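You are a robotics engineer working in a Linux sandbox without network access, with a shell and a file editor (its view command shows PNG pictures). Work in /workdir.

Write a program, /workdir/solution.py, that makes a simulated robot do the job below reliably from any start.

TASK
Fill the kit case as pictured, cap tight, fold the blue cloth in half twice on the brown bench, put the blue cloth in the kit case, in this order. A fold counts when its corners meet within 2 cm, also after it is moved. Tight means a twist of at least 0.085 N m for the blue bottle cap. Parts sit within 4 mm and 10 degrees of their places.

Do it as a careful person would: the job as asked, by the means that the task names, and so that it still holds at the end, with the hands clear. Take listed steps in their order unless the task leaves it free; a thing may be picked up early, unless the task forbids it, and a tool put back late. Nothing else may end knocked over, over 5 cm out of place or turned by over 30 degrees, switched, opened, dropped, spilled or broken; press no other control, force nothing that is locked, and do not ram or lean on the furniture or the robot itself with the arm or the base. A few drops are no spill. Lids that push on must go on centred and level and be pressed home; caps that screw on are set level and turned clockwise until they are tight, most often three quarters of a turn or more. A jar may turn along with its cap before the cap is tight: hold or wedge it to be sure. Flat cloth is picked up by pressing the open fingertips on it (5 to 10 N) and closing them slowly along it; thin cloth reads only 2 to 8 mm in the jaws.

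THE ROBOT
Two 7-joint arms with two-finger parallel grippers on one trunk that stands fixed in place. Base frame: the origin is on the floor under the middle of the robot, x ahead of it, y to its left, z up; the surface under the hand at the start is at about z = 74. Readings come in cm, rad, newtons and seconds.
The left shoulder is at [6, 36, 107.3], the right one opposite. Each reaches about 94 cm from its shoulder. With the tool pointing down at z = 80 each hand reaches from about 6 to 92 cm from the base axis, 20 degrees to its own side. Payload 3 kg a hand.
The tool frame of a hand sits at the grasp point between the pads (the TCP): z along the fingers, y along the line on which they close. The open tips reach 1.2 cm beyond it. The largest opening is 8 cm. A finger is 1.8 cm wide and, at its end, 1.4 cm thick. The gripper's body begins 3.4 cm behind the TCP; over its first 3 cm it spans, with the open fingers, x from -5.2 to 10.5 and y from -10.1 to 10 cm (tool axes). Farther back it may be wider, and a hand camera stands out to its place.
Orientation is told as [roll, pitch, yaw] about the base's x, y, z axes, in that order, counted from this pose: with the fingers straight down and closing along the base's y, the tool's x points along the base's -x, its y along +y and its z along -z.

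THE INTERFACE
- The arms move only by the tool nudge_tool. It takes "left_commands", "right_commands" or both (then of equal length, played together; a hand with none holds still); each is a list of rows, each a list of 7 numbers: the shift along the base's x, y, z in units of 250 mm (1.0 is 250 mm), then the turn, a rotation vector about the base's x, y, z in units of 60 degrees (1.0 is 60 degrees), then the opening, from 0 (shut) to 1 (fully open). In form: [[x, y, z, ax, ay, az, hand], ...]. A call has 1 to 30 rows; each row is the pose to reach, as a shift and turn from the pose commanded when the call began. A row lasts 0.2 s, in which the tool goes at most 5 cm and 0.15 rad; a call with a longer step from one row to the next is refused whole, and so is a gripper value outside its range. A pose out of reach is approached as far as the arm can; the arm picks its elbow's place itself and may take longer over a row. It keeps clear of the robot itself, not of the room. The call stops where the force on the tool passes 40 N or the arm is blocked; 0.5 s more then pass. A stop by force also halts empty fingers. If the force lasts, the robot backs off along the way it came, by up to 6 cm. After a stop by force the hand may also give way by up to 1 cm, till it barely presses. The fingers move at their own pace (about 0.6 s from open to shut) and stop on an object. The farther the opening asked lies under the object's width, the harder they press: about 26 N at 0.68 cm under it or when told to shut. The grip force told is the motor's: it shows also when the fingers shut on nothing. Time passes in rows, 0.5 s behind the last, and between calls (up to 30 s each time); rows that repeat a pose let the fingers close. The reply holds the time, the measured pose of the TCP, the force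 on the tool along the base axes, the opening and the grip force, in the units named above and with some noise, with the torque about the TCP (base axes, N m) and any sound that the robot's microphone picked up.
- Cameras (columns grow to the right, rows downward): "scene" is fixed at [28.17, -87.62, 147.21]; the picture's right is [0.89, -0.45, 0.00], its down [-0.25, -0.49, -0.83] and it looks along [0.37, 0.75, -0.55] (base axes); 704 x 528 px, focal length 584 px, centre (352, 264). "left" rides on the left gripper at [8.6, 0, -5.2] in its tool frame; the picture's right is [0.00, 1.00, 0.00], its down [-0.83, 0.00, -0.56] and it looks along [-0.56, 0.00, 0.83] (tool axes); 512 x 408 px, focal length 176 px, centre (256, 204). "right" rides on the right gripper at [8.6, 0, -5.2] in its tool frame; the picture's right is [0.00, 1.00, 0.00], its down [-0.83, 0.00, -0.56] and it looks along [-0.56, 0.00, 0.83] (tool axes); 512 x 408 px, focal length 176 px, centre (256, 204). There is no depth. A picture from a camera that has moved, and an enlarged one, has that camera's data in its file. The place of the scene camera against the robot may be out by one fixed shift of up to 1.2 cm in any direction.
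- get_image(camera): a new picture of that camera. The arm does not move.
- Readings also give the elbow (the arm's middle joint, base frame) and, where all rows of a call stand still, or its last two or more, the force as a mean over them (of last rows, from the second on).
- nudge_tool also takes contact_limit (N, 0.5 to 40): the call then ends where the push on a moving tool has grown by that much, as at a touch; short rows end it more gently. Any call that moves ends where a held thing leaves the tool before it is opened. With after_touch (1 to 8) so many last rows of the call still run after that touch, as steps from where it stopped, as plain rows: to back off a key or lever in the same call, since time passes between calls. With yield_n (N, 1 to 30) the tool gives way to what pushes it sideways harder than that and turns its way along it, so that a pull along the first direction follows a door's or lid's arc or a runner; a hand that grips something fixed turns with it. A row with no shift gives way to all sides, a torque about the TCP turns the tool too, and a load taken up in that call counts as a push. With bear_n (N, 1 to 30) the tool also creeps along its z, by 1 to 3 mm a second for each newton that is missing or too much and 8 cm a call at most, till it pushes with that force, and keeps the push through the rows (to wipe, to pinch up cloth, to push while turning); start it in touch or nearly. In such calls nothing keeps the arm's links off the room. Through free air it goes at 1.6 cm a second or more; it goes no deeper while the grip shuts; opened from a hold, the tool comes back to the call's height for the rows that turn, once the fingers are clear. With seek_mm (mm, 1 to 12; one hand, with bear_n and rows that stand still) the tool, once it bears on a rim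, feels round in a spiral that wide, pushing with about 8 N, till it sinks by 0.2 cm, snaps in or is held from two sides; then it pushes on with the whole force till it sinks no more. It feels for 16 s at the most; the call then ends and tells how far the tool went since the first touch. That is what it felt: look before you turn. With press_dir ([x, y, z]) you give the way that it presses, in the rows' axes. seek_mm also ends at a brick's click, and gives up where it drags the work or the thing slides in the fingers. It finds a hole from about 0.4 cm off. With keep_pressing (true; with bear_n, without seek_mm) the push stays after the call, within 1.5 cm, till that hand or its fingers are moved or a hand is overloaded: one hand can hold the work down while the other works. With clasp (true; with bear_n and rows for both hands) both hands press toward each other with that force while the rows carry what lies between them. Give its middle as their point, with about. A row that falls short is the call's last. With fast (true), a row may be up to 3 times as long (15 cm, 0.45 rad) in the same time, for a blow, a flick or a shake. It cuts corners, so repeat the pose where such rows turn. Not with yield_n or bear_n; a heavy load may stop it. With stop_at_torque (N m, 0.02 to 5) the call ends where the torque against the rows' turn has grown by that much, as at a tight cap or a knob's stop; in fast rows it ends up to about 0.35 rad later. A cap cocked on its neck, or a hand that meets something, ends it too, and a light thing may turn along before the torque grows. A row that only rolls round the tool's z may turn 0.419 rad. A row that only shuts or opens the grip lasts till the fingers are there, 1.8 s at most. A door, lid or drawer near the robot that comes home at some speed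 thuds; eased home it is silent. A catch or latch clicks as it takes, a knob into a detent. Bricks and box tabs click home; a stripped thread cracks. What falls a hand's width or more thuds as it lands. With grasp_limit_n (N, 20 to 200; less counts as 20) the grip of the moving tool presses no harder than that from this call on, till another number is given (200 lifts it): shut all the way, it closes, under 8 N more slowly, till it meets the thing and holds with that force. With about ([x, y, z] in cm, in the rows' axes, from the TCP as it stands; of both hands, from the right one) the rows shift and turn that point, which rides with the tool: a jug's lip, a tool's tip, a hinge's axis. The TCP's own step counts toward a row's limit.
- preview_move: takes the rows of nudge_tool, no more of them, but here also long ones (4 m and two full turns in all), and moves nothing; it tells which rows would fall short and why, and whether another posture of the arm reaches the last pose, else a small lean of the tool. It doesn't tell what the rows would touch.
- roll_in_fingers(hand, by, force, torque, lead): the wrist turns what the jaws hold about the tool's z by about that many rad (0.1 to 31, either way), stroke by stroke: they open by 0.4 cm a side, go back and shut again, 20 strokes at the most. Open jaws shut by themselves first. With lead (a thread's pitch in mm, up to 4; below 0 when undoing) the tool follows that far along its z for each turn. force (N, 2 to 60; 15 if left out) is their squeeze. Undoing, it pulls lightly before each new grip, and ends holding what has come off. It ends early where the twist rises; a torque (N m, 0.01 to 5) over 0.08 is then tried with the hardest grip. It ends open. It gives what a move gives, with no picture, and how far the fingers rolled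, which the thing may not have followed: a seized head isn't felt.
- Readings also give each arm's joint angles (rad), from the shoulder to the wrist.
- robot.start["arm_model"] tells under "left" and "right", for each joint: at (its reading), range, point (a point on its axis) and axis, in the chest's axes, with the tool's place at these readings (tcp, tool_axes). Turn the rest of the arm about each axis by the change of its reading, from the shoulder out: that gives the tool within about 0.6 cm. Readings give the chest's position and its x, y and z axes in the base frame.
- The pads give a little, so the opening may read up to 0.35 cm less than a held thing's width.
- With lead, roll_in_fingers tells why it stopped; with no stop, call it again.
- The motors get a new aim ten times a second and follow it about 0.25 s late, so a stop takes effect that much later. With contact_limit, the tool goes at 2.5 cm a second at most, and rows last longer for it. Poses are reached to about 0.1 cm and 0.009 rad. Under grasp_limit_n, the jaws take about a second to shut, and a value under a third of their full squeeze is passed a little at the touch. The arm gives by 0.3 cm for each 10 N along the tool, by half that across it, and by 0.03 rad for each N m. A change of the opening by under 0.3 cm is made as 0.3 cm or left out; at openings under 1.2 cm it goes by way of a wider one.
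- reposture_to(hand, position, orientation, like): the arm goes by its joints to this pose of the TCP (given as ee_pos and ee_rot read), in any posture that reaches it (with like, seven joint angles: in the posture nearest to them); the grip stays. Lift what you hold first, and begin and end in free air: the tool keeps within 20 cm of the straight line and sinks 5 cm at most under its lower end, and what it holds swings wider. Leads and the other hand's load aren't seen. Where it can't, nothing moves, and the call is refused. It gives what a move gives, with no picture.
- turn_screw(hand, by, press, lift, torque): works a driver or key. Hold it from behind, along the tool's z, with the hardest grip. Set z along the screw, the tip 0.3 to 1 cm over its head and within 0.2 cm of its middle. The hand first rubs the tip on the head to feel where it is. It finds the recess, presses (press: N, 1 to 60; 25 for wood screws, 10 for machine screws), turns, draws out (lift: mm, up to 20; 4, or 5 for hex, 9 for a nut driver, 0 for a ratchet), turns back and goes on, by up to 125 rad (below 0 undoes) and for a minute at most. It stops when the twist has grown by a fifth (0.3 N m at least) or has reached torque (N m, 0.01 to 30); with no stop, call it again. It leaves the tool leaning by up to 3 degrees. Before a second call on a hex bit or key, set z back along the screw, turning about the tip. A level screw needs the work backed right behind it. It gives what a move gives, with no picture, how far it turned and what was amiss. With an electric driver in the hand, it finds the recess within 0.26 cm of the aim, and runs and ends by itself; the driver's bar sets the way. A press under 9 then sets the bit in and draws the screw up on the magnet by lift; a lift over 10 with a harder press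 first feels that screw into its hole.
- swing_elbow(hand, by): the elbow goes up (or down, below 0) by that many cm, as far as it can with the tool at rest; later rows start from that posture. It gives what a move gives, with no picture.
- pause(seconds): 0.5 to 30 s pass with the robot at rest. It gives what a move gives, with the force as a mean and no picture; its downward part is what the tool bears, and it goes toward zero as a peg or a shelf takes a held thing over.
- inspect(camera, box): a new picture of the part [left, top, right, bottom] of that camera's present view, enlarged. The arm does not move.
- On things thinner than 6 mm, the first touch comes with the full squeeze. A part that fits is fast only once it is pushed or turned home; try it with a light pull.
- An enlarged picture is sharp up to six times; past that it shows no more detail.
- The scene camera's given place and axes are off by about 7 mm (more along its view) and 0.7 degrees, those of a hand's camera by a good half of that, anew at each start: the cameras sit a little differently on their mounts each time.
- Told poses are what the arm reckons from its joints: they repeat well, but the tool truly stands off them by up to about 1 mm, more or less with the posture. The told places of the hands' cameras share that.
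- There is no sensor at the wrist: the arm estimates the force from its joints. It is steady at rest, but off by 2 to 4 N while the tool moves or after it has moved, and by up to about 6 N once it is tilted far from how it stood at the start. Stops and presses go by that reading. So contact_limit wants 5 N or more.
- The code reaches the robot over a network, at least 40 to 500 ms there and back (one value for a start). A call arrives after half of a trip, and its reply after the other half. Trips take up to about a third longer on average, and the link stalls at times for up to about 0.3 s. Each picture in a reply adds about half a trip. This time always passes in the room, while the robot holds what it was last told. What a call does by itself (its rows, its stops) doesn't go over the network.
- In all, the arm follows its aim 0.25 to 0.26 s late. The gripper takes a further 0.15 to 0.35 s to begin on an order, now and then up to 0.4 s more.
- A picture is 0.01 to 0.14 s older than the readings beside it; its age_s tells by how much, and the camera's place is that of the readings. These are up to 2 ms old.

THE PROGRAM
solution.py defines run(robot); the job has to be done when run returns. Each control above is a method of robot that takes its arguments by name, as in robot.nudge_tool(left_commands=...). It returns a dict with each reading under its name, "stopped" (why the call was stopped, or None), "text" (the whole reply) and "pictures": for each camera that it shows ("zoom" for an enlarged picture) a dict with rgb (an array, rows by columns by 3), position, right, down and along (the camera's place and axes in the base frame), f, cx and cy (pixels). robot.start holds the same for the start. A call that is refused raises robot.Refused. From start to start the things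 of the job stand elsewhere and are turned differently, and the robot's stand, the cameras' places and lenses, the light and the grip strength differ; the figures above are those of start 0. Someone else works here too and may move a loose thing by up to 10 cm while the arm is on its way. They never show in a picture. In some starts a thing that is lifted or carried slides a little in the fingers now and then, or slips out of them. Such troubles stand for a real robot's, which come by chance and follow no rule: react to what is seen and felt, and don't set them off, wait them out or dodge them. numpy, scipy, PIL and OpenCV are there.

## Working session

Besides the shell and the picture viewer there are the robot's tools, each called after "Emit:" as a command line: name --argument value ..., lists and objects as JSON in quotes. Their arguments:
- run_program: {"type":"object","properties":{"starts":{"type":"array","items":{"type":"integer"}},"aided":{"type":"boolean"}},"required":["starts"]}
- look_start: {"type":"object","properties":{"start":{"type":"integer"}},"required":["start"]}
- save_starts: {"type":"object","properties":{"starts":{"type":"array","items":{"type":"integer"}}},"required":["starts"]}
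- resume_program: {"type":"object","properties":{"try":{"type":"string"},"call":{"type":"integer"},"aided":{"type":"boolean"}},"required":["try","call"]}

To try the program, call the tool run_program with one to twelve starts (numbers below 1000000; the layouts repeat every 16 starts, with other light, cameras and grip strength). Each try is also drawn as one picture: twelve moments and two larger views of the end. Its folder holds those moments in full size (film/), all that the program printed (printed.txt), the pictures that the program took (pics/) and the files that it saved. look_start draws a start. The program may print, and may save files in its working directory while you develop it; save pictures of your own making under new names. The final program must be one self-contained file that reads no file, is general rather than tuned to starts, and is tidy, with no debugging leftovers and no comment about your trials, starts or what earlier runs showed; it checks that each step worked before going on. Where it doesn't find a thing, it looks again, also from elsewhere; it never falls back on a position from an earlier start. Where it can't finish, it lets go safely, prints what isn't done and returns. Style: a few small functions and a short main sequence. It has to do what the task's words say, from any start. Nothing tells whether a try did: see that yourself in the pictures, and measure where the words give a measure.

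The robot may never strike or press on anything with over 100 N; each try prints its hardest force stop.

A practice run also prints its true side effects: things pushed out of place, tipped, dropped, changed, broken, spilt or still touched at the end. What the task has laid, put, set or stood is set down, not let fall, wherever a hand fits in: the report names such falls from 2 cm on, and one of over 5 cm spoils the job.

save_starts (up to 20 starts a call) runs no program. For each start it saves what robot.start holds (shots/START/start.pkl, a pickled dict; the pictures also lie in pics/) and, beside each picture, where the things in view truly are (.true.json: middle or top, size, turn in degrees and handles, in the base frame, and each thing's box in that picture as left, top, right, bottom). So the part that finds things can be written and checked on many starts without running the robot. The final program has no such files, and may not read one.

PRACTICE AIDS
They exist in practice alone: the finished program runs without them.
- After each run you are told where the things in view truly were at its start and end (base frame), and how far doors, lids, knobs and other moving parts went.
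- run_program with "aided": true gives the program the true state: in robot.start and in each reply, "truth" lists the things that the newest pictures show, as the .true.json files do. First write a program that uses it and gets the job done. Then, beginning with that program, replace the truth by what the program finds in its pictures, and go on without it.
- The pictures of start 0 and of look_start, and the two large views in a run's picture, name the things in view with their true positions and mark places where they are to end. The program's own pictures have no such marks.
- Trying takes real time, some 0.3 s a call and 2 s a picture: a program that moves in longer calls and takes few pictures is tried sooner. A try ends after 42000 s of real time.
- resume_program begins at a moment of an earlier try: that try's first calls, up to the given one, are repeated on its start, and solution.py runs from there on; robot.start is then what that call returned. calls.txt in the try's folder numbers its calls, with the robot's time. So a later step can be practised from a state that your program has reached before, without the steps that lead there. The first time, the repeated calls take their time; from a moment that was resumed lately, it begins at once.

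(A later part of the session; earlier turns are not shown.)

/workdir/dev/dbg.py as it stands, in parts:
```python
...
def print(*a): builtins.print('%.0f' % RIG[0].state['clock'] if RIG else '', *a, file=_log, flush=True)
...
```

View /workdir/runs/226_start403/film.png

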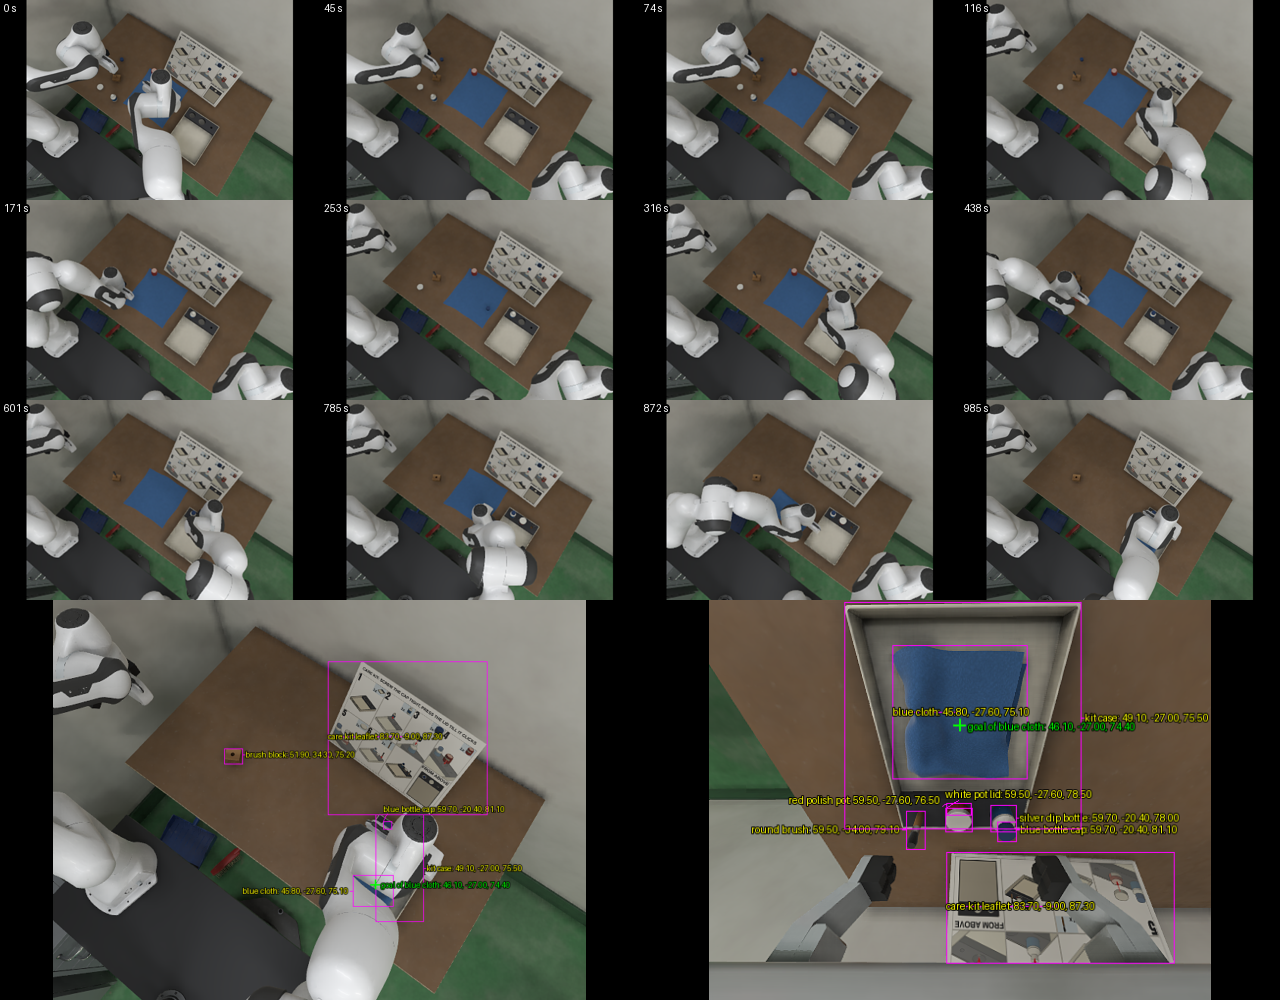

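Emit:
run_program --starts '[412,413,414,415,416,419,422,423,428,429,430,431]'

```text
start 412: the program ran to its end; ended at 814 s after 480 calls; force stops 0; side effects: none; picture: runs/227_start412/film.png
truly, at the start (base frame, cm): silver dip bottle middle [64.6, 27.9, 77.6], turned -18.0 degrees; red polish pot middle [48.7, 21.5, 76.1], turned 161.0 degrees; round brush middle [70.7, 20.5, 79.2], turned 67.0 degrees; blue bottle cap middle [58.5, 32.6, 74.8], turned -101.0 degrees; white pot lid middle [44.9, 28.4, 74.5], turned -148.0 degrees; blue cloth middle [49.7, -7.0, 74.0], its own corners [[31.3, 5.4, 74.1], [37.2, -24.3, 74.1], [67.1, -18.9, 74.1], [61.2, 10.8, 74.1]], 100% lying open; brown bench top [64.0, -7.0, 74.0], turned -90.0 degrees; kit case top [46.0, -37.0, 74.4], turned -90.0 degrees; brush block middle [70.7, 20.5, 75.2], turned -113.0 degrees; care kit leaflet middle [84.4, -12.3, 87.3], turned -87.0 degrees; kit case middle [49.0, -37.0, 75.5], turned -90.0 degrees
truly, at the end (base frame, cm): silver dip bottle middle [59.5, -30.8, 78.0], turned -43.0 degrees; red polish pot middle [59.6, -37.8, 76.5], turned 174.0 degrees; round brush middle [59.4, -44.2, 79.1], turned 68.0 degrees; blue bottle cap middle [59.5, -30.8, 81.1], turned 55.0 degrees; white pot lid middle [59.6, -37.8, 78.5], turned -170.0 degrees; blue cloth middle [45.9, -37.4, 75.0], its own corners [[38.7, -30.2, 74.6], [39.6, -30.2, 75.2], [39.6, -29.9, 75.5], [38.8, -30.3, 74.5]], 24% lying open; brown bench top [64.0, -7.0, 74.0], turned -90.0 degrees; kit case top [46.0, -37.1, 74.4], turned -91.0 degrees; kit case middle [49.0, -37.1, 75.5], turned -91.0 degrees; care kit leaflet middle [84.4, -12.3, 87.3], turned -87.0 degrees
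Trying again: the lid is not in the fingers.
The job is done.

start 413: the program ran to its end; ended at 770 s after 384 calls; force stops 0; side effects: none; picture: runs/227_start413/film.png
truly, at the start (base frame, cm): silver dip bottle middle [49.0, 33.3, 77.6], turned 43.0 degrees; red polish pot middle [53.9, 23.8, 76.1], turned -135.0 degrees; round brush middle [63.9, 19.2, 79.2], turned 95.0 degrees; blue bottle cap middle [47.2, 21.2, 74.8], turned 39.0 degrees; white pot lid middle [64.6, 34.8, 74.5], turned 169.0 degrees; blue cloth middle [57.0, -3.2, 74.0], its own corners [[39.2, 10.1, 74.1], [43.6, -19.8, 74.1], [73.7, -16.0, 74.1], [69.4, 13.9, 74.1]], 100% lying open; brown bench top [69.0, -2.0, 74.0], turned -90.0 degrees; kit case top [51.0, -32.0, 74.4], turned -90.0 degrees; kit case middle [54.0, -32.0, 75.5], turned -90.0 degrees; brush block middle [63.9, 19.2, 75.2], turned -85.0 degrees
truly, at the end (base frame, cm): silver dip bottle middle [64.7, -25.6, 78.0], turned 117.0 degrees; red polish pot middle [64.6, -32.7, 76.5], turned -132.0 degrees; round brush middle [64.6, -39.1, 79.1], turned 104.0 degrees; blue bottle cap middle [64.7, -25.6, 81.0], turned -5.0 degrees; white pot lid middle [64.6, -32.7, 78.5], turned 161.0 degrees; blue cloth middle [50.9, -32.1, 75.0], its own corners [[43.3, -25.5, 74.6], [43.9, -25.4, 75.1], [43.7, -25.3, 75.2], [43.8, -25.2, 74.5]], 24% lying open; brown bench top [69.0, -2.0, 74.0], turned -90.0 degrees; kit case top [51.2, -32.0, 74.4], turned -90.0 degrees; kit case middle [54.2, -32.0, 75.5], turned -90.0 degrees
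The job is done.

start 414: the program ran to its end; ended at 690 s after 362 calls; force stops 0; side effects: none; picture: runs/227_start414/film.png
truly, at the start (base frame, cm): silver dip bottle middle [62.7, 29.0, 77.6], turned -15.0 degrees; red polish pot middle [58.5, 36.8, 76.1], turned 177.0 degrees; round brush middle [51.0, 27.1, 79.2], turned 98.0 degrees; blue bottle cap middle [31.4, 29.9, 74.8], turned -59.0 degrees; white pot lid middle [40.1, 24.7, 74.5], turned -43.0 degrees; blue cloth middle [43.3, 0.8, 74.0], its own corners [[28.4, 17.2, 74.1], [27.0, -13.0, 74.1], [57.3, -15.0, 74.1], [58.7, 15.3, 74.1]], 100% lying open; brown bench top [54.0, -2.0, 74.0], turned -90.0 degrees; kit case top [36.0, -32.0, 74.4], turned -90.0 degrees; care kit leaflet middle [70.1, -4.0, 87.3], turned -90.0 degrees; brush block middle [51.0, 27.1, 75.2], turned -82.0 degrees; kit case middle [39.0, -32.0, 75.5], turned -90.0 degrees
truly, at the end (base frame, cm): silver dip bottle middle [49.6, -25.6, 78.0], turned -40.0 degrees; red polish pot middle [49.6, -32.4, 76.5], turned 65.0 degrees; round brush middle [49.6, -39.0, 79.1], turned 71.0 degrees; blue bottle cap middle [49.6, -25.6, 81.0], turned 73.0 degrees; white pot lid middle [49.6, -32.4, 78.5], turned -19.0 degrees; blue cloth middle [35.6, -32.4, 75.0], its own corners [[28.5, -25.1, 74.6], [29.0, -25.0, 75.1], [28.6, -25.4, 75.2], [29.4, -24.7, 74.5]], 26% lying open; brown bench top [54.0, -2.0, 74.0], turned -90.0 degrees; kit case top [36.1, -32.0, 74.4], turned -90.0 degrees; kit case middle [39.1, -32.0, 75.5], turned -90.0 degrees; brush block middle [51.0, 27.1, 75.2], turned -82.0 degrees; care kit leaflet middle [70.1, -4.0, 87.3], turned -90.0 degrees
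Trying again: the pot is not in the fingers.
Trying again: the pot is not in the fingers.
The job is done.

start 415: the program ran to its end; ended at 663 s after 336 calls; force stops 0; side effects: none; picture: runs/227_start415/film.png
truly, at the start (base frame, cm): silver dip bottle middle [58.3, 35.1, 77.6], turned 6.0 degrees; red polish pot middle [40.8, 33.1, 76.1], turned 111.0 degrees; round brush middle [58.0, 19.9, 79.2], turned 88.0 degrees; blue bottle cap middle [33.4, 16.9, 74.8], turned -130.0 degrees; white pot lid middle [25.6, 20.6, 74.5], turned 136.0 degrees; blue cloth middle [41.8, -2.0, 74.0], its own corners [[24.9, 12.4, 74.1], [27.4, -17.7, 74.1], [57.7, -15.8, 74.1], [55.2, 14.3, 74.1]], 100% lying open; brown bench top [54.0, -2.0, 74.0], turned -90.0 degrees; kit case top [36.0, -32.0, 74.4], turned -90.0 degrees; care kit leaflet middle [73.2, -14.8, 87.3], turned -95.0 degrees; brush block middle [58.0, 19.9, 75.2], turned -92.0 degrees; kit case middle [39.0, -32.0, 75.5], turned -90.0 degrees
truly, at the end (base frame, cm): silver dip bottle middle [49.6, -25.4, 78.0], turned -54.0 degrees; red polish pot middle [49.6, -32.5, 76.5], turned 92.0 degrees; round brush middle [49.5, -39.0, 79.1], turned 75.0 degrees; blue bottle cap middle [49.6, -25.4, 81.1], turned 25.0 degrees; white pot lid middle [49.6, -32.5, 78.5], turned 136.0 degrees; blue cloth middle [35.8, -32.0, 74.9], its own corners [[28.6, -24.7, 74.6], [29.2, -24.9, 75.1], [28.7, -25.1, 75.2], [28.8, -24.5, 74.5]], 25% lying open; brown bench top [54.0, -2.0, 74.0], turned -90.0 degrees; kit case top [36.1, -32.0, 74.4], turned -90.0 degrees; kit case middle [39.1, -32.0, 75.5], turned -90.0 degrees; care kit leaflet middle [73.2, -14.8, 87.3], turned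 -95.0 degrees
The job is done.

start 416: the program ran to its end; ended at 736 s after 408 calls; force stops 0; side effects: none; picture: runs/227_start416/film.png
truly, at the start (base frame, cm): silver dip bottle middle [71.6, 45.4, 77.6], turned 162.0 degrees; red polish pot middle [42.6, 40.7, 76.1], turned 57.0 degrees; round brush middle [70.7, 36.9, 79.2], turned 89.0 degrees; blue bottle cap middle [42.3, 31.1, 74.8], turned 29.0 degrees; white pot lid middle [52.5, 33.1, 74.5], turned 79.0 degrees; blue cloth middle [51.8, 6.5, 74.0], its own corners [[35.5, 21.6, 74.1], [36.8, -8.7, 74.1], [67.1, -8.0, 74.1], [65.9, 22.3, 74.1]], 100% lying open; brown bench top [64.0, 8.0, 74.0], turned -90.0 degrees; kit case top [46.0, -22.0, 74.4], turned -90.0 degrees; kit case middle [49.0, -22.0, 75.5], turned -90.0 degrees; brush block middle [70.7, 36.9, 75.2], turned -91.0 degrees; care kit leaflet middle [84.4, -3.9, 87.3], turned -85.0 degrees
truly, at the end (base frame, cm): silver dip bottle middle [59.6, -15.5, 78.0], turned 82.0 degrees; red polish pot middle [59.4, -22.5, 76.5], turned 40.0 degrees; round brush middle [59.5, -29.0, 79.1], turned 77.0 degrees; blue bottle cap middle [59.6, -15.5, 81.1], turned 115.0 degrees; white pot lid middle [59.4, -22.5, 78.5], turned 75.0 degrees; blue cloth middle [45.6, -21.7, 75.0], its own corners [[38.5, -14.5, 74.6], [39.1, -14.6, 75.1], [38.2, -15.0, 75.2], [38.6, -14.3, 74.5]], 25% lying open; brown bench top [64.0, 8.0, 74.0], turned -90.0 degrees; kit case top [46.1, -22.0, 74.4], turned -90.0 degrees; kit case middle [49.1, -22.0, 75.5], turned -90.0 degrees; care kit leaflet middle [84.4, -3.9, 87.3], turned -85.0 degrees; brush block middle [70.7, 36.9, 75.2], turned -91.0 degrees
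The job is done.

start 419: the program ran to its end; ended at 803 s after 427 calls; force stops 0; side effects: none; picture: runs/227_start419/film.png
truly, at the start (base frame, cm): silver dip bottle middle [39.7, 26.0, 77.6], turned 147.0 degrees; red polish pot middle [69.7, 16.3, 76.2], turned 85.0 degrees; round brush middle [51.9, 34.3, 79.2], turned 119.0 degrees; blue bottle cap middle [64.9, 40.7, 74.8], turned 70.0 degrees; white pot lid middle [40.7, 39.2, 74.5], turned 68.0 degrees; blue cloth middle [57.2, 5.3, 74.0], its own corners [[40.7, 20.2, 74.1], [42.4, -10.0, 74.1], [72.7, -9.0, 74.1], [71.1, 21.2, 74.1]], 100% lying open; brown bench top [64.0, 3.0, 74.0], turned -90.0 degrees; kit case top [46.0, -27.0, 74.4], turned -90.0 degrees; brush block middle [51.9, 34.3, 75.2], turned -61.0 degrees; kit case middle [49.0, -27.0, 75.5], turned -90.0 degrees; care kit leaflet middle [83.7, -9.0, 87.3], turned -94.0 degrees
truly, at the end (base frame, cm): silver dip bottle middle [59.7, -20.3, 78.0], turned 104.0 degrees; red polish pot middle [59.5, -27.4, 76.5], turned 119.0 degrees; round brush middle [59.5, -33.9, 79.1], turned 116.0 degrees; blue bottle cap middle [59.7, -20.3, 81.1], turned -166.0 degrees; white pot lid middle [59.5, -27.4, 78.5], turned 59.0 degrees; blue cloth middle [45.9, -27.1, 75.0], its own corners [[38.6, -20.2, 74.6], [38.9, -20.4, 74.7], [38.6, -20.1, 74.8], [38.5, -20.1, 74.5]], 24% lying open; brown bench top [64.0, 3.0, 74.0], turned -90.0 degrees; kit case top [46.1, -26.9, 74.4], turned -90.0 degrees; kit case middle [49.1, -26.9, 75.5], turned -90.0 degrees; brush block middle [51.9, 34.3, 75.2], turned -61.0 degrees; care kit leaflet middle [83.7, -9.0, 87.3], turned -94.0 degrees
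Trying again: the bottle is not in the fingers.
Trying again: the pot is not in the fingers.
The job is done.

start 422: the program ran to its end; ended at 772 s after 380 calls; force stops 1, the hardest at 62 N; side effects: none; picture: runs/227_start422/film.png
truly, at the start (base frame, cm): silver dip bottle middle [42.4, 17.3, 77.6], turned 95.0 degrees; red polish pot middle [47.6, 25.9, 76.1], turned 19.0 degrees; round brush middle [65.8, 28.8, 79.2], turned 113.0 degrees; blue bottle cap middle [33.7, 19.5, 74.8], turned 112.0 degrees; white pot lid middle [74.7, 17.6, 74.5], turned -156.0 degrees; blue cloth middle [42.4, -1.1, 74.0], its own corners [[26.3, 14.2, 74.1], [27.2, -16.0, 74.1], [57.5, -15.8, 74.1], [56.7, 14.5, 74.1]], 100% lying open; brown bench top [59.0, -2.0, 74.0], turned -90.0 degrees; kit case top [41.0, -32.0, 74.4], turned -90.0 degrees; care kit leaflet middle [77.3, -9.7, 87.3], turned -85.0 degrees; brush block middle [65.8, 28.8, 75.2], turned -67.0 degrees; kit case middle [44.0, -32.0, 75.5], turned -90.0 degrees
truly, at the end (base frame, cm): silver dip bottle middle [54.8, -25.5, 78.0], turned 111.0 degrees; red polish pot middle [54.8, -32.5, 76.5], turned 31.0 degrees; round brush middle [54.7, -39.0, 79.1], turned 102.0 degrees; blue bottle cap middle [54.8, -25.5, 81.0], turned -102.0 degrees; white pot lid middle [54.8, -32.5, 78.5], turned -72.0 degrees; blue cloth middle [40.9, -31.7, 75.0], its own corners [[33.6, -24.7, 74.6], [34.3, -24.6, 74.9], [34.0, -24.5, 75.0], [34.2, -24.5, 74.5]], 25% lying open; brown bench top [59.0, -2.0, 74.0], turned -90.0 degrees; kit case top [41.2, -32.0, 74.4], turned -90.0 degrees; kit case middle [44.2, -32.0, 75.5], turned -90.0 degrees; care kit leaflet middle [77.3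, -9.7, 87.3], turned -85.0 degrees; brush block middle [65.8, 28.8, 75.2], turned -67.0 degrees
Trying again: the bottle is not in the fingers.
The job is done.

start 423: the program ran to its end; ended at 807 s after 399 calls; force stops 0; side effects: none; picture: runs/227_start423/film.png
truly, at the start (base frame, cm): silver dip bottle middle [37.9, 48.3, 77.6], turned 138.0 degrees; red polish pot middle [33.7, 35.4, 76.1], turned 39.0 degrees; round brush middle [58.9, 23.6, 79.2], turned 81.0 degrees; blue bottle cap middle [48.4, 21.5, 74.8], turned -63.0 degrees; white pot lid middle [31.5, 24.8, 74.5], turned -101.0 degrees; blue cloth middle [36.0, 3.5, 74.0], its own corners [[19.7, 18.6, 74.1], [20.9, -11.6, 74.1], [51.3, -11.0, 74.1], [50.1, 19.2, 74.1]], 100% lying open; brown bench top [54.0, 3.0, 74.0], turned -90.0 degrees; kit case top [36.0, -27.0, 74.4], turned -90.0 degrees; care kit leaflet middle [76.8, -5.4, 87.3], turned -91.0 degrees; kit case middle [39.0, -27.0, 75.5], turned -90.0 degrees; brush block middle [58.9, 23.6, 75.2], turned -99.0 degrees
truly, at the end (base frame, cm): silver dip bottle middle [49.7, -20.4, 78.0], turned 64.0 degrees; red polish pot middle [49.4, -27.5, 76.5], turned 40.0 degrees; round brush middle [49.6, -34.0, 79.1], turned 76.0 degrees; blue bottle cap middle [49.7, -20.4, 81.0], turned 104.0 degrees; white pot lid middle [49.4, -27.5, 78.5], turned -97.0 degrees; blue cloth middle [36.0, -27.1, 75.0], its own corners [[28.4, -19.9, 74.6], [29.3, -19.9, 75.0], [29.2, -20.0, 75.0], [28.9, -19.8, 74.5]], 24% lying open; brown bench top [54.0, 3.0, 74.0], turned -90.0 degrees; kit case top [36.1, -26.9, 74.4], turned -90.0 degrees; kit case middle [39.1, -26.9, 75.5], turned -90.0 degrees;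 care kit leaflet middle [76.8, -5.4, 87.3], turned -91.0 degrees
Trying again: the bottle is not in the fingers.
The job is done.

start 428: the program ran to its end; ended at 631 s after 337 calls; force stops 0; side effects: none; picture: runs/227_start428/film.png
truly, at the start (base frame, cm): silver dip bottle middle [64.6, 27.9, 77.6], turned -18.0 degrees; red polish pot middle [48.7, 21.5, 76.1], turned 161.0 degrees; round brush middle [70.7, 20.5, 79.2], turned 67.0 degrees; blue bottle cap middle [58.5, 32.6, 74.8], turned -101.0 degrees; white pot lid middle [44.9, 28.4, 74.5], turned -148.0 degrees; blue cloth middle [49.7, -7.0, 74.0], its own corners [[31.3, 5.4, 74.1], [37.2, -24.3, 74.1], [67.1, -18.9, 74.1], [61.2, 10.8, 74.1]], 100% lying open; brown bench top [64.0, -7.0, 74.0], turned -90.0 degrees; kit case top [46.0, -37.0, 74.4], turned -90.0 degrees; kit case middle [49.0, -37.0, 75.5], turned -90.0 degrees; brush block middle [70.7, 20.5, 75.2], turned -113.0 degrees; care kit leaflet middle [84.4, -12.3, 87.3], turned -87.0 degrees
truly, at the end (base frame, cm): silver dip bottle middle [59.6, -30.4, 78.0], turned -45.0 degrees; red polish pot middle [59.7, -37.5, 76.5], turned 176.0 degrees; round brush middle [59.6, -43.9, 79.1], turned 61.0 degrees; blue bottle cap middle [59.6, -30.4, 81.1], turned 50.0 degrees; white pot lid middle [59.7, -37.5, 78.5], turned -138.0 degrees; blue cloth middle [45.9, -36.6, 75.0], its own corners [[38.5, -29.5, 74.6], [39.3, -29.4, 75.3], [39.3, -29.3, 75.4], [39.1, -29.4, 74.5]], 25% lying open; brown bench top [64.0, -7.0, 74.0], turned -90.0 degrees; kit case top [46.1, -36.9, 74.4], turned -90.0 degrees; kit case middle [49.1, -36.9, 75.5], turned -90.0 degrees; care kit leaflet middle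 [84.4, -12.3, 87.3], turned -87.0 degrees
The job is done.

start 429: the program ran to its end; ended at 774 s after 393 calls; force stops 0; side effects: none; picture: runs/227_start429/film.png
truly, at the start (base frame, cm): silver dip bottle middle [49.0, 33.3, 77.6], turned 43.0 degrees; red polish pot middle [53.9, 23.8, 76.1], turned -135.0 degrees; round brush middle [63.9, 19.2, 79.2], turned 95.0 degrees; blue bottle cap middle [47.2, 21.2, 74.8], turned 39.0 degrees; white pot lid middle [64.6, 34.8, 74.5], turned 169.0 degrees; blue cloth middle [57.0, -3.2, 74.0], its own corners [[39.2, 10.1, 74.1], [43.6, -19.8, 74.1], [73.7, -16.0, 74.1], [69.4, 13.9, 74.1]], 100% lying open; brown bench top [69.0, -2.0, 74.0], turned -90.0 degrees; kit case top [51.0, -32.0, 74.4], turned -90.0 degrees; kit case middle [54.0, -32.0, 75.5], turned -90.0 degrees; brush block middle [63.9, 19.2, 75.2], turned -85.0 degrees; care kit leaflet middle [88.5, 1.6, 87.3], turned -79.0 degrees
truly, at the end (base frame, cm): silver dip bottle middle [64.5, -25.4, 78.0], turned -12.0 degrees; red polish pot middle [64.6, -32.5, 76.5], turned -131.0 degrees; round brush middle [64.6, -39.1, 79.1], turned 105.0 degrees; blue bottle cap middle [64.5, -25.4, 81.1], turned -127.0 degrees; white pot lid middle [64.6, -32.5, 78.5], turned 161.0 degrees; blue cloth middle [51.1, -32.9, 75.0], its own corners [[43.4, -26.0, 74.6], [44.4, -26.0, 75.3], [44.3, -26.3, 75.4], [43.7, -25.9, 74.5]], 24% lying open; brown bench top [69.0, -2.0, 74.0], turned -90.0 degrees; kit case top [51.1, -32.0, 74.4], turned -90.0 degrees; kit case middle [54.1, -32.0, 75.5], turned -90.0 degrees
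Trying again: the lid is not in the fingers.
The job is done.

start 430: the program ran to its end; ended at 1014 s after 511 calls; force stops 0; side effects: none; picture: runs/227_start430/film.png
truly, at the start (base frame, cm): silver dip bottle middle [62.8, 29.0, 77.6], turned -15.0 degrees; red polish pot middle [58.5, 36.8, 76.1], turned 176.0 degrees; round brush middle [51.1, 27.1, 79.2], turned 98.0 degrees; blue bottle cap middle [31.4, 29.9, 74.8], turned -59.0 degrees; white pot lid middle [40.1, 24.7, 74.5], turned -43.0 degrees; blue cloth middle [43.3, 0.8, 74.0], its own corners [[28.4, 17.2, 74.1], [27.0, -13.0, 74.1], [57.3, -15.0, 74.1], [58.7, 15.2, 74.1]], 100% lying open; brown bench top [54.0, -2.0, 74.0], turned -90.0 degrees; kit case top [36.0, -32.0, 74.4], turned -90.0 degrees; care kit leaflet middle [70.1, -4.0, 87.3], turned -90.0 degrees; brush block middle [51.1, 27.1, 75.2], turned -82.0 degrees; kit case middle [39.0, -32.0, 75.5], turned -90.0 degrees
truly, at the end (base frame, cm): silver dip bottle middle [49.8, -25.4, 78.0], turned -106.0 degrees; red polish pot middle [49.7, -32.6, 76.5], turned 147.0 degrees; round brush middle [49.7, -39.0, 79.1], turned 74.0 degrees; blue bottle cap middle [49.8, -25.4, 81.0], turned 72.0 degrees; white pot lid middle [49.7, -32.6, 78.5], turned -20.0 degrees; blue cloth middle [35.9, -31.5, 75.0], its own corners [[28.5, -24.7, 74.6], [28.8, -24.7, 74.8], [28.7, -24.5, 74.9], [28.9, -24.5, 74.5]], 25% lying open; brown bench top [54.0, -2.0, 74.0], turned -90.0 degrees; kit case top [36.2, -31.9, 74.4], turned -90.0 degrees; kit case middle [39.2, -31.9, 75.5], turned -90.0 degrees; brush block middle [51.0, 27.2, 75.2], turned -82.0 degrees; care kit leaflet middle [70.1, -4.0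, 87.3], turned -90.0 degrees
Trying again: the bottle is not in the fingers.
Trying again: the bottle is not in the fingers.
Trying again: the bottle is not in the fingers.
The job is done.

start 431: the program ran to its end; ended at 758 s after 400 calls; force stops 0; side effects: none; picture: runs/227_start431/film.png
truly, at the start (base frame, cm): silver dip bottle middle [58.3, 35.1, 77.6], turned 6.0 degrees; red polish pot middle [40.8, 33.1, 76.1], turned 111.0 degrees; round brush middle [58.0, 19.9, 79.2], turned 88.0 degrees; blue bottle cap middle [33.4, 16.9, 74.8], turned -130.0 degrees; white pot lid middle [25.6, 20.6, 74.5], turned 136.0 degrees; blue cloth middle [41.8, -2.0, 74.0], its own corners [[24.9, 12.4, 74.1], [27.4, -17.7, 74.1], [57.7, -15.8, 74.1], [55.2, 14.3, 74.1]], 100% lying open; brown bench top [54.0, -2.0, 74.0], turned -90.0 degrees; kit case top [36.0, -32.0, 74.4], turned -90.0 degrees; care kit leaflet middle [73.2, -14.8, 87.3], turned -95.0 degrees; brush block middle [58.0, 19.9, 75.2], turned -92.0 degrees; kit case middle [39.0, -32.0, 75.5], turned -90.0 degrees
truly, at the end (base frame, cm): silver dip bottle middle [49.6, -25.4, 78.0], turned -51.0 degrees; red polish pot middle [49.5, -32.5, 76.5], turned 98.0 degrees; round brush middle [49.5, -39.0, 79.1], turned 78.0 degrees; blue bottle cap middle [49.6, -25.4, 81.1], turned 1.0 degrees; white pot lid middle [49.5, -32.5, 78.5], turned 137.0 degrees; blue cloth middle [36.0, -31.8, 74.9], its own corners [[28.8, -24.9, 74.6], [29.2, -25.0, 74.9], [28.6, -24.9, 75.0], [28.8, -24.6, 74.5]], 26% lying open; brown bench top [54.0, -2.0, 74.0], turned -90.0 degrees; kit case top [36.1, -32.0, 74.4], turned -90.0 degrees; kit case middle [39.1, -32.0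, 75.5], turned -90.0 degrees; care kit leaflet middle [73.2, -14.8, 87.3], turned -95.0 degrees
The job is done.
```

```bash
cd /workdir && awk '{d=$2-p; p=$2; printf "%s%s:%.1f ", $1, ($4=="inspect"?"I":($4=="reposture_to"?"R":"")), d}' runs/227_start422/calls.txt; cat > solution.py <<'EOF'
def run(robot):
    print(" | ".join(l[:110] for l in robot.start["text"].splitlines() if any(k in l for k in ("ee_pos", "stop", "width", "heard"))))
    raise SystemError("probe only")
EOF
```

```text
1:3.1 2:2.4 3I:0.4 4:3.8 5I:0.4 6:2.2 7I:0.3 8:3.9 9I:0.3 10:3.8 11I:0.3 12:2.3 13I:0.3 14:3.9 15I:0.3 16:3.6 17:3.7 18I:0.3 19:2.7 20I:0.3 21:2.9 22I:0.3 23:2.7 24I:0.3 25:3.8 26I:0.3 27:3.9 28I:0.3 29:3.8 30I:0.4 31:2.9 32I:0.3 33:3.6 34:6.3 35I:0.3 36:2.4 37:4.2 38:1.0 39:1.0 40:1.1 41:1.0 42:2.0 43:2.7 44:1.4 45:1.7 46:5.4 47:3.5 48I:0.4 49:3.6 50:3.2 51I:0.4 52:3.7 53:5.8 54I:0.3 55:1.9 56:4.1 57:1.0 58:1.1 59:1.9 60:5.7 61:1.1 62:1.0 63:1.1 64:1.0 65I:0.3 66:2.8 67:1.0 68:1.0 69:3.6 70:2.4 71:2.1 72:3.7 73R:2.7 74:3.6 75I:0.3 76:5.2 77I:0.3 78:2.4 79:5.4 80:1.0 81:1.0 82:1.1 83:1.0 84:2.2 85:6.6 86:1.1 87:1.0 88:1.1 89:1.0 90I:0.3 91:1.7 92:1.1 93:1.0 94:1.7 95:1.0 96:1.0 97:1.1 98:1.6 99:1.0 100:1.1 101:1.0 102:1.0 103:1.1 104:1.0 105:1.4 106:1.0 107:1.0 108:1.1 109:1.0 110:1.1 111:1.0 112:1.3 113:1.1 114:1.0 115:1.1 116:1.0 117:1.0 118:1.1 119:1.4 120:1.0 121:1.1 122:1.0 123:1.1 124:1.0 125:1.1 126:1.5 127:1.0 128:1.2 129:1.0 130:1.0 131:1.1 132:1.0 133:1.5 134:1.0 135:1.1 136I:0.3 137:1.6 138:1.1 139:1.0 140:2.4 141:1.9 142:4.8 143:1.7 144:1.8 145:6.1 146:1.3 147:1.0 148:1.4 149:2.1 150:6.0 151:1.7 152:1.8 153:6.1 154:1.0 155:1.1 156:1.0 157:1.0 158:1.5 159:2.0 160:6.1 161:1.6 162:2.0 163:1.3 164:1.1 165:2.0 166:1.5 167:1.1 168:2.4 169:1.9 170:3.2 171I:0.3 172:5.2 173I:0.4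 174:1.8 175:4.3 176:1.1 177:1.0 178:1.3 179:1.0 180:2.1 181:7.0 182:2.6 183:1.3 184:1.0 185:1.1 186:1.0 187I:0.3 188:1.9 189:1.0 190:1.1 191:1.0 192:1.0 193:3.7 194:2.0 195:2.1 196:3.6 197I:0.3 198:4.4 199I:0.3 200:3.5 201I:0.3 202:5.0 203I:0.5 204:5.6 205:3.2 206I:0.3 207:2.7 208I:0.4 209:4.2 210I:0.3 211:2.2 212:5.4 213:1.1 214:2.1 215:6.0 216:1.0 217:1.2 218:1.0 219:1.0 220I:0.4 221:1.5 222:2.0 223:1.9 224:2.4 225:3.9 226R:1.2 227:6.3 228I:0.3 229:2.4 230:5.4 231:1.0 232:1.1 233:1.0 234:1.0 235:2.0 236:6.9 237:1.1 238:1.0 239:1.0 240:1.1 241I:0.3 242:1.7 243:1.1 244:2.3 245:3.3 246:2.2 247:1.9 248:2.0 249R:1.1 250:3.6 251R:2.6 252:3.6 253I:0.3 254R:1.2 255:3.5 256:3.8 257I:0.4 258:2.3 259:3.2 260:1.0 261:1.5 262:5.7 263:1.0 264:1.1 265:1.0 266:1.1 267I:0.3 268:1.9 269:2.0 270:2.6 271:1.9 272:3.8 273R:1.1 274:6.3 275I:0.3 276:2.4 277:3.3 278:1.1 279:1.0 280:1.0 281:1.1 282:1.6 283:6.9 284:1.7 285:1.0 286:1.1 287:1.0 288:1.0 289I:0.4 290:2.7 291:1.0 292:1.1 293:1.0 294:3.6 295:2.5 296:1.8 297R:1.1 298:3.6 299I:0.4 300R:1.2 301:3.9 302I:0.3 303:1.9 304I:0.3 305:4.0 306I:0.4 307:1.6 308:2.7 309:3.0 310:3.6 311:0.9 312:4.4 313I:0.4 314:1.6 315:2.7 316:2.9 317:3.6 318:1.5 319:1.2 320:5.0 321:5.5 322I:0.3 323I:0.5 324:3.5 325:2.4 326:3.8 327:4.3 328R:1.3 329:3.7 330I:0.3 331R:1.2 332:4.9 333:4.2 334I:0.4 335:3.4 336I:0.3 337:2.3 338I:0.4 339:1.6 340:2.7 341:2.9 342:3.8 343:2.0 344:3.5 345:3.4 346:2.0 347:3.3 348:4.4 349R:1.5 350:5.2 351I:0.3 352:3.0 353:2.5 354R:1.0 355:5.0 356I:0.4 357R:1.2 358:4.0 359I:0.4 360:2.4 361I:0.3 362:1.7 363:2.7 364:2.6 365:5.1 366:1.4 367:5.3 368:4.2 369:2.0 370:2.3 371R:1.0 372:2.1 373I:0.3 374:2.0 375:3.1 376:2.4 377:3.6 378R:1.0 379:2.7 380I:0.3 
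```

Emit:
resume_program --try "227_start422" --call 182

```text
start 422: the program crashed; ended at 344 s after 0 calls; force stops 0; side effects: kit pot is still touched; picture: runs/228_start422/film.png
truly, at the start (base frame, cm): silver dip bottle middle [42.4, 17.3, 77.6], turned 95.0 degrees; red polish pot middle [47.6, 25.9, 76.1], turned 19.0 degrees; round brush middle [65.8, 28.8, 79.2], turned 113.0 degrees; blue bottle cap middle [33.7, 19.5, 74.8], turned 112.0 degrees; white pot lid middle [74.7, 17.6, 74.5], turned -156.0 degrees; blue cloth middle [42.4, -1.1, 74.0], its own corners [[26.3, 14.2, 74.1], [27.2, -16.0, 74.1], [57.5, -15.8, 74.1], [56.7, 14.5, 74.1]], 100% lying open; brown bench top [59.0, -2.0, 74.0], turned -90.0 degrees; kit case top [41.0, -32.0, 74.4], turned -90.0 degrees; care kit leaflet middle [77.3, -9.7, 87.3], turned -85.0 degrees; brush block middle [65.8, 28.8, 75.2], turned -67.0 degrees; kit case middle [44.0, -32.0, 75.5], turned -90.0 degrees
truly, at the end (base frame, cm): silver dip bottle middle [54.7, -25.4, 78.0], turned 111.0 degrees; red polish pot middle [54.5, -32.5, 82.7], turned 32.0 degrees; round brush middle [65.8, 28.8, 79.2], turned 113.0 degrees; blue bottle cap middle [54.7, -25.4, 81.0], turned -102.0 degrees; white pot lid middle [74.7, 17.6, 74.5], turned -156.0 degrees; blue cloth middle [42.4, -1.1, 74.0], its own corners [[26.3, 14.2, 74.1], [27.2, -16.0, 74.1], [57.5, -15.8, 74.1], [56.7, 14.5, 74.1]], 100% lying open; brown bench top [59.0, -2.0, 74.0], turned -90.0 degrees; kit case top [41.2, -31.9, 74.4], turned -90.0 degrees; kit case middle [44.2, -31.9, 75.5], turned -90.0 degrees; care kit leaflet middle [77.3, -9.7, 87.3], turned -85.0 degrees; brush block middle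 [65.8, 28.8, 75.2], turned -67.0 degrees
left_ee_pos: [44.01, 59.04, 100.01] | left_width: 8.0 | right_ee_pos: [54.52, -32.47, 84.71] | right_width: 3.85
Traceback (most recent call last):
  File "solution.py", line 3, in run
    raise SystemError("probe only")
SystemError: probe only
```

Emit:
resume_program --try "227_start422" --call 296

```text
start 422: the program crashed; ended at 574 s after 0 calls; force stops 0; side effects: none; picture: runs/229_start422/film.png
truly, at the start (base frame, cm): silver dip bottle middle [42.4, 17.3, 77.6], turned 95.0 degrees; red polish pot middle [47.6, 25.9, 76.1], turned 19.0 degrees; round brush middle [65.8, 28.8, 79.2], turned 113.0 degrees; blue bottle cap middle [33.7, 19.5, 74.8], turned 112.0 degrees; white pot lid middle [74.7, 17.6, 74.5], turned -156.0 degrees; blue cloth middle [42.4, -1.1, 74.0], its own corners [[26.3, 14.2, 74.1], [27.2, -16.0, 74.1], [57.5, -15.8, 74.1], [56.7, 14.5, 74.1]], 100% lying open; brown bench top [59.0, -2.0, 74.0], turned -90.0 degrees; kit case top [41.0, -32.0, 74.4], turned -90.0 degrees; care kit leaflet middle [77.3, -9.7, 87.3], turned -85.0 degrees; brush block middle [65.8, 28.8, 75.2], turned -67.0 degrees; kit case middle [44.0, -32.0, 75.5], turned -90.0 degrees
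truly, at the end (base frame, cm): silver dip bottle middle [54.8, -25.5, 78.0], turned 111.0 degrees; red polish pot middle [54.8, -32.5, 76.5], turned 31.0 degrees; round brush middle [54.7, -39.0, 79.1], turned 102.0 degrees; blue bottle cap middle [54.8, -25.5, 81.0], turned -102.0 degrees; white pot lid middle [54.8, -32.5, 78.5], turned -72.0 degrees; blue cloth middle [42.4, -1.1, 74.0], its own corners [[26.3, 14.2, 74.1], [27.2, -16.0, 74.1], [57.5, -15.8, 74.1], [56.7, 14.5, 74.1]], 100% lying open; brown bench top [59.0, -2.0, 74.0], turned -90.0 degrees; kit case top [41.2, -32.0, 74.4], turned -90.0 degrees; kit case middle [44.2, -32.0, 75.5], turned -90.0 degrees; care kit leaflet middle [77.3, -9.7, 87.3], turned -85.0 degrees; brush block middle [65.8, 28.8, 75.2], turned -67.0 degrees
left_ee_pos: [44.0, 58.99, 100.02] | left_width: 8.0 | right_ee_pos: [54.67, -39.03, 89.0] | right_width: 3.2
Traceback (most recent call last):
  File "solution.py", line 3, in run
    raise SystemError("probe only")
SystemError: probe only
```

Emit:
resume_program --try "227_start422" --call 311

```text
start 422: the program crashed; ended at 604 s after 0 calls; force stops 0; side effects: silver cloth is still touched; picture: runs/230_start422/film.png
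truly, at the start (base frame, cm): silver dip bottle middle [42.4, 17.3, 77.6], turned 95.0 degrees; red polish pot middle [47.6, 25.9, 76.1], turned 19.0 degrees; round brush middle [65.8, 28.8, 79.2], turned 113.0 degrees; blue bottle cap middle [33.7, 19.5, 74.8], turned 112.0 degrees; white pot lid middle [74.7, 17.6, 74.5], turned -156.0 degrees; blue cloth middle [42.4, -1.1, 74.0], its own corners [[26.3, 14.2, 74.1], [27.2, -16.0, 74.1], [57.5, -15.8, 74.1], [56.7, 14.5, 74.1]], 100% lying open; brown bench top [59.0, -2.0, 74.0], turned -90.0 degrees; kit case top [41.0, -32.0, 74.4], turned -90.0 degrees; care kit leaflet middle [77.3, -9.7, 87.3], turned -85.0 degrees; brush block middle [65.8, 28.8, 75.2], turned -67.0 degrees; kit case middle [44.0, -32.0, 75.5], turned -90.0 degrees
truly, at the end (base frame, cm): silver dip bottle middle [54.8, -25.5, 78.0], turned 111.0 degrees; red polish pot middle [54.8, -32.5, 76.5], turned 31.0 degrees; round brush middle [54.7, -39.0, 79.1], turned 102.0 degrees; blue bottle cap middle [54.8, -25.5, 81.0], turned -102.0 degrees; white pot lid middle [54.8, -32.5, 78.5], turned -72.0 degrees; blue cloth middle [39.8, -2.5, 74.1], its own corners [[25.3, 14.2, 74.1], [26.1, -15.8, 74.4], [53.0, -18.7, 74.1], [55.6, 11.4, 74.1]], 100% lying open; brown bench top [59.0, -2.0, 74.0], turned -90.0 degrees; kit case top [41.2, -32.0, 74.4], turned -90.0 degrees; kit case middle [44.2, -32.0, 75.5], turned -90.0 degrees; brush block middle [65.8, 28.8, 75.2], turned -67.0 degrees
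left_ee_pos: [43.99, 59.0, 100.02] | left_width: 8.0 | right_ee_pos: [26.57, -13.46, 75.61] | right_width: 0.2
Traceback (most recent call last):
  File "solution.py", line 3, in run
    raise SystemError("probe only")
SystemError: probe only
```

Emit:
resume_program --try "227_start422" --call 317

```text
start 422: the program crashed; ended at 620 s after 0 calls; force stops 0; side effects: silver cloth is still touched; picture: runs/231_start422/film.png
truly, at the start (base frame, cm): silver dip bottle middle [42.4, 17.3, 77.6], turned 95.0 degrees; red polish pot middle [47.6, 25.9, 76.1], turned 19.0 degrees; round brush middle [65.8, 28.8, 79.2], turned 113.0 degrees; blue bottle cap middle [33.7, 19.5, 74.8], turned 112.0 degrees; white pot lid middle [74.7, 17.6, 74.5], turned -156.0 degrees; blue cloth middle [42.4, -1.1, 74.0], its own corners [[26.3, 14.2, 74.1], [27.2, -16.0, 74.1], [57.5, -15.8, 74.1], [56.7, 14.5, 74.1]], 100% lying open; brown bench top [59.0, -2.0, 74.0], turned -90.0 degrees; kit case top [41.0, -32.0, 74.4], turned -90.0 degrees; care kit leaflet middle [77.3, -9.7, 87.3], turned -85.0 degrees; brush block middle [65.8, 28.8, 75.2], turned -67.0 degrees; kit case middle [44.0, -32.0, 75.5], turned -90.0 degrees
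truly, at the end (base frame, cm): silver dip bottle middle [54.8, -25.5, 78.0], turned 111.0 degrees; red polish pot middle [54.8, -32.5, 76.5], turned 31.0 degrees; round brush middle [54.7, -39.0, 79.1], turned 102.0 degrees; blue bottle cap middle [54.8, -25.5, 81.0], turned -102.0 degrees; white pot lid middle [54.8, -32.5, 78.5], turned -72.0 degrees; blue cloth middle [37.8, -1.2, 74.2], its own corners [[24.4, 13.9, 74.0], [26.1, -15.8, 74.4], [52.8, -15.8, 74.1], [51.4, 14.4, 74.1]], 94% lying open; brown bench top [59.0, -2.0, 74.0], turned -90.0 degrees; kit case top [41.2, -32.0, 74.4], turned -90.0 degrees; kit case middle [44.2, -32.0, 75.5], turned -90.0 degrees; brush block middle [65.8, 28.8, 75.2], turned -67.0 degrees
left_ee_pos: [24.73, 11.64, 75.36] | left_width: 0.22 | right_ee_pos: [26.61, -13.46, 75.6] | right_width: 0.2 | stopped in row 14 (left hand): the force on the tool changed by as much as was asked; the commanded pose now l
Traceback (most recent call last):
  File "solution.py", line 3, in run
    raise SystemError("probe only")
SystemError: probe only
```

Emit:
resume_program --try "227_start422" --call 343

```text
start 422: the program crashed; ended at 683 s after 0 calls; force stops 0; side effects: silver cloth is still touched; picture: runs/232_start422/film.png
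truly, at the start (base frame, cm): silver dip bottle middle [42.4, 17.3, 77.6], turned 95.0 degrees; red polish pot middle [47.6, 25.9, 76.1], turned 19.0 degrees; round brush middle [65.8, 28.8, 79.2], turned 113.0 degrees; blue bottle cap middle [33.7, 19.5, 74.8], turned 112.0 degrees; white pot lid middle [74.7, 17.6, 74.5], turned -156.0 degrees; blue cloth middle [42.4, -1.1, 74.0], its own corners [[26.3, 14.2, 74.1], [27.2, -16.0, 74.1], [57.5, -15.8, 74.1], [56.7, 14.5, 74.1]], 100% lying open; brown bench top [59.0, -2.0, 74.0], turned -90.0 degrees; kit case top [41.0, -32.0, 74.4], turned -90.0 degrees; care kit leaflet middle [77.3, -9.7, 87.3], turned -85.0 degrees; brush block middle [65.8, 28.8, 75.2], turned -67.0 degrees; kit case middle [44.0, -32.0, 75.5], turned -90.0 degrees
truly, at the end (base frame, cm): silver dip bottle middle [54.8, -25.5, 78.0], turned 111.0 degrees; red polish pot middle [54.8, -32.5, 76.5], turned 31.0 degrees; round brush middle [54.7, -39.0, 79.1], turned 102.0 degrees; blue bottle cap middle [54.8, -25.5, 81.0], turned -102.0 degrees; white pot lid middle [54.8, -32.5, 78.5], turned -72.0 degrees; blue cloth middle [41.0, -2.2, 74.4], its own corners [[34.8, 13.0, 74.4], [36.5, -16.6, 74.9], [35.9, -16.9, 74.3], [34.3, 12.9, 74.1]], 48% lying open; brown bench top [59.0, -2.0, 74.0], turned -90.0 degrees; kit case top [41.2, -32.0, 74.4], turned -90.0 degrees; kit case middle [44.2, -32.0, 75.5], turned -90.0 degrees; care kit leaflet middle [77.3, -9.7, 87.3], turned -85.0 degrees
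left_ee_pos: [41.42, -12.73, 75.55] | left_width: 0.42 | right_ee_pos: [43.95, -58.96, 100.27] | right_width: 8.0
Traceback (most recent call last):
  File "solution.py", line 3, in run
    raise SystemError("probe only")
SystemError: probe only
```

```bash
cd /workdir && cat dev/final.sh && sh dev/final.sh && cmp solution.py dev/fallback_226.py && echo SAME && wc -l solution.py && python3 -c "import ast;ast.parse(open('solution.py').read());print('ok')"
```

```text
cd /workdir/src; cat a_head.py b_see.py c_rig.py d_kit.py e_cloth.py z_main.py > ../solution.py; python3 -m py_compile ../solution.py; python3 -m pyflakes ../solution.py 2>/dev/null; wc -l ../solution.py
1266 ../solution.py
SAME
1266 solution.py
ok
```

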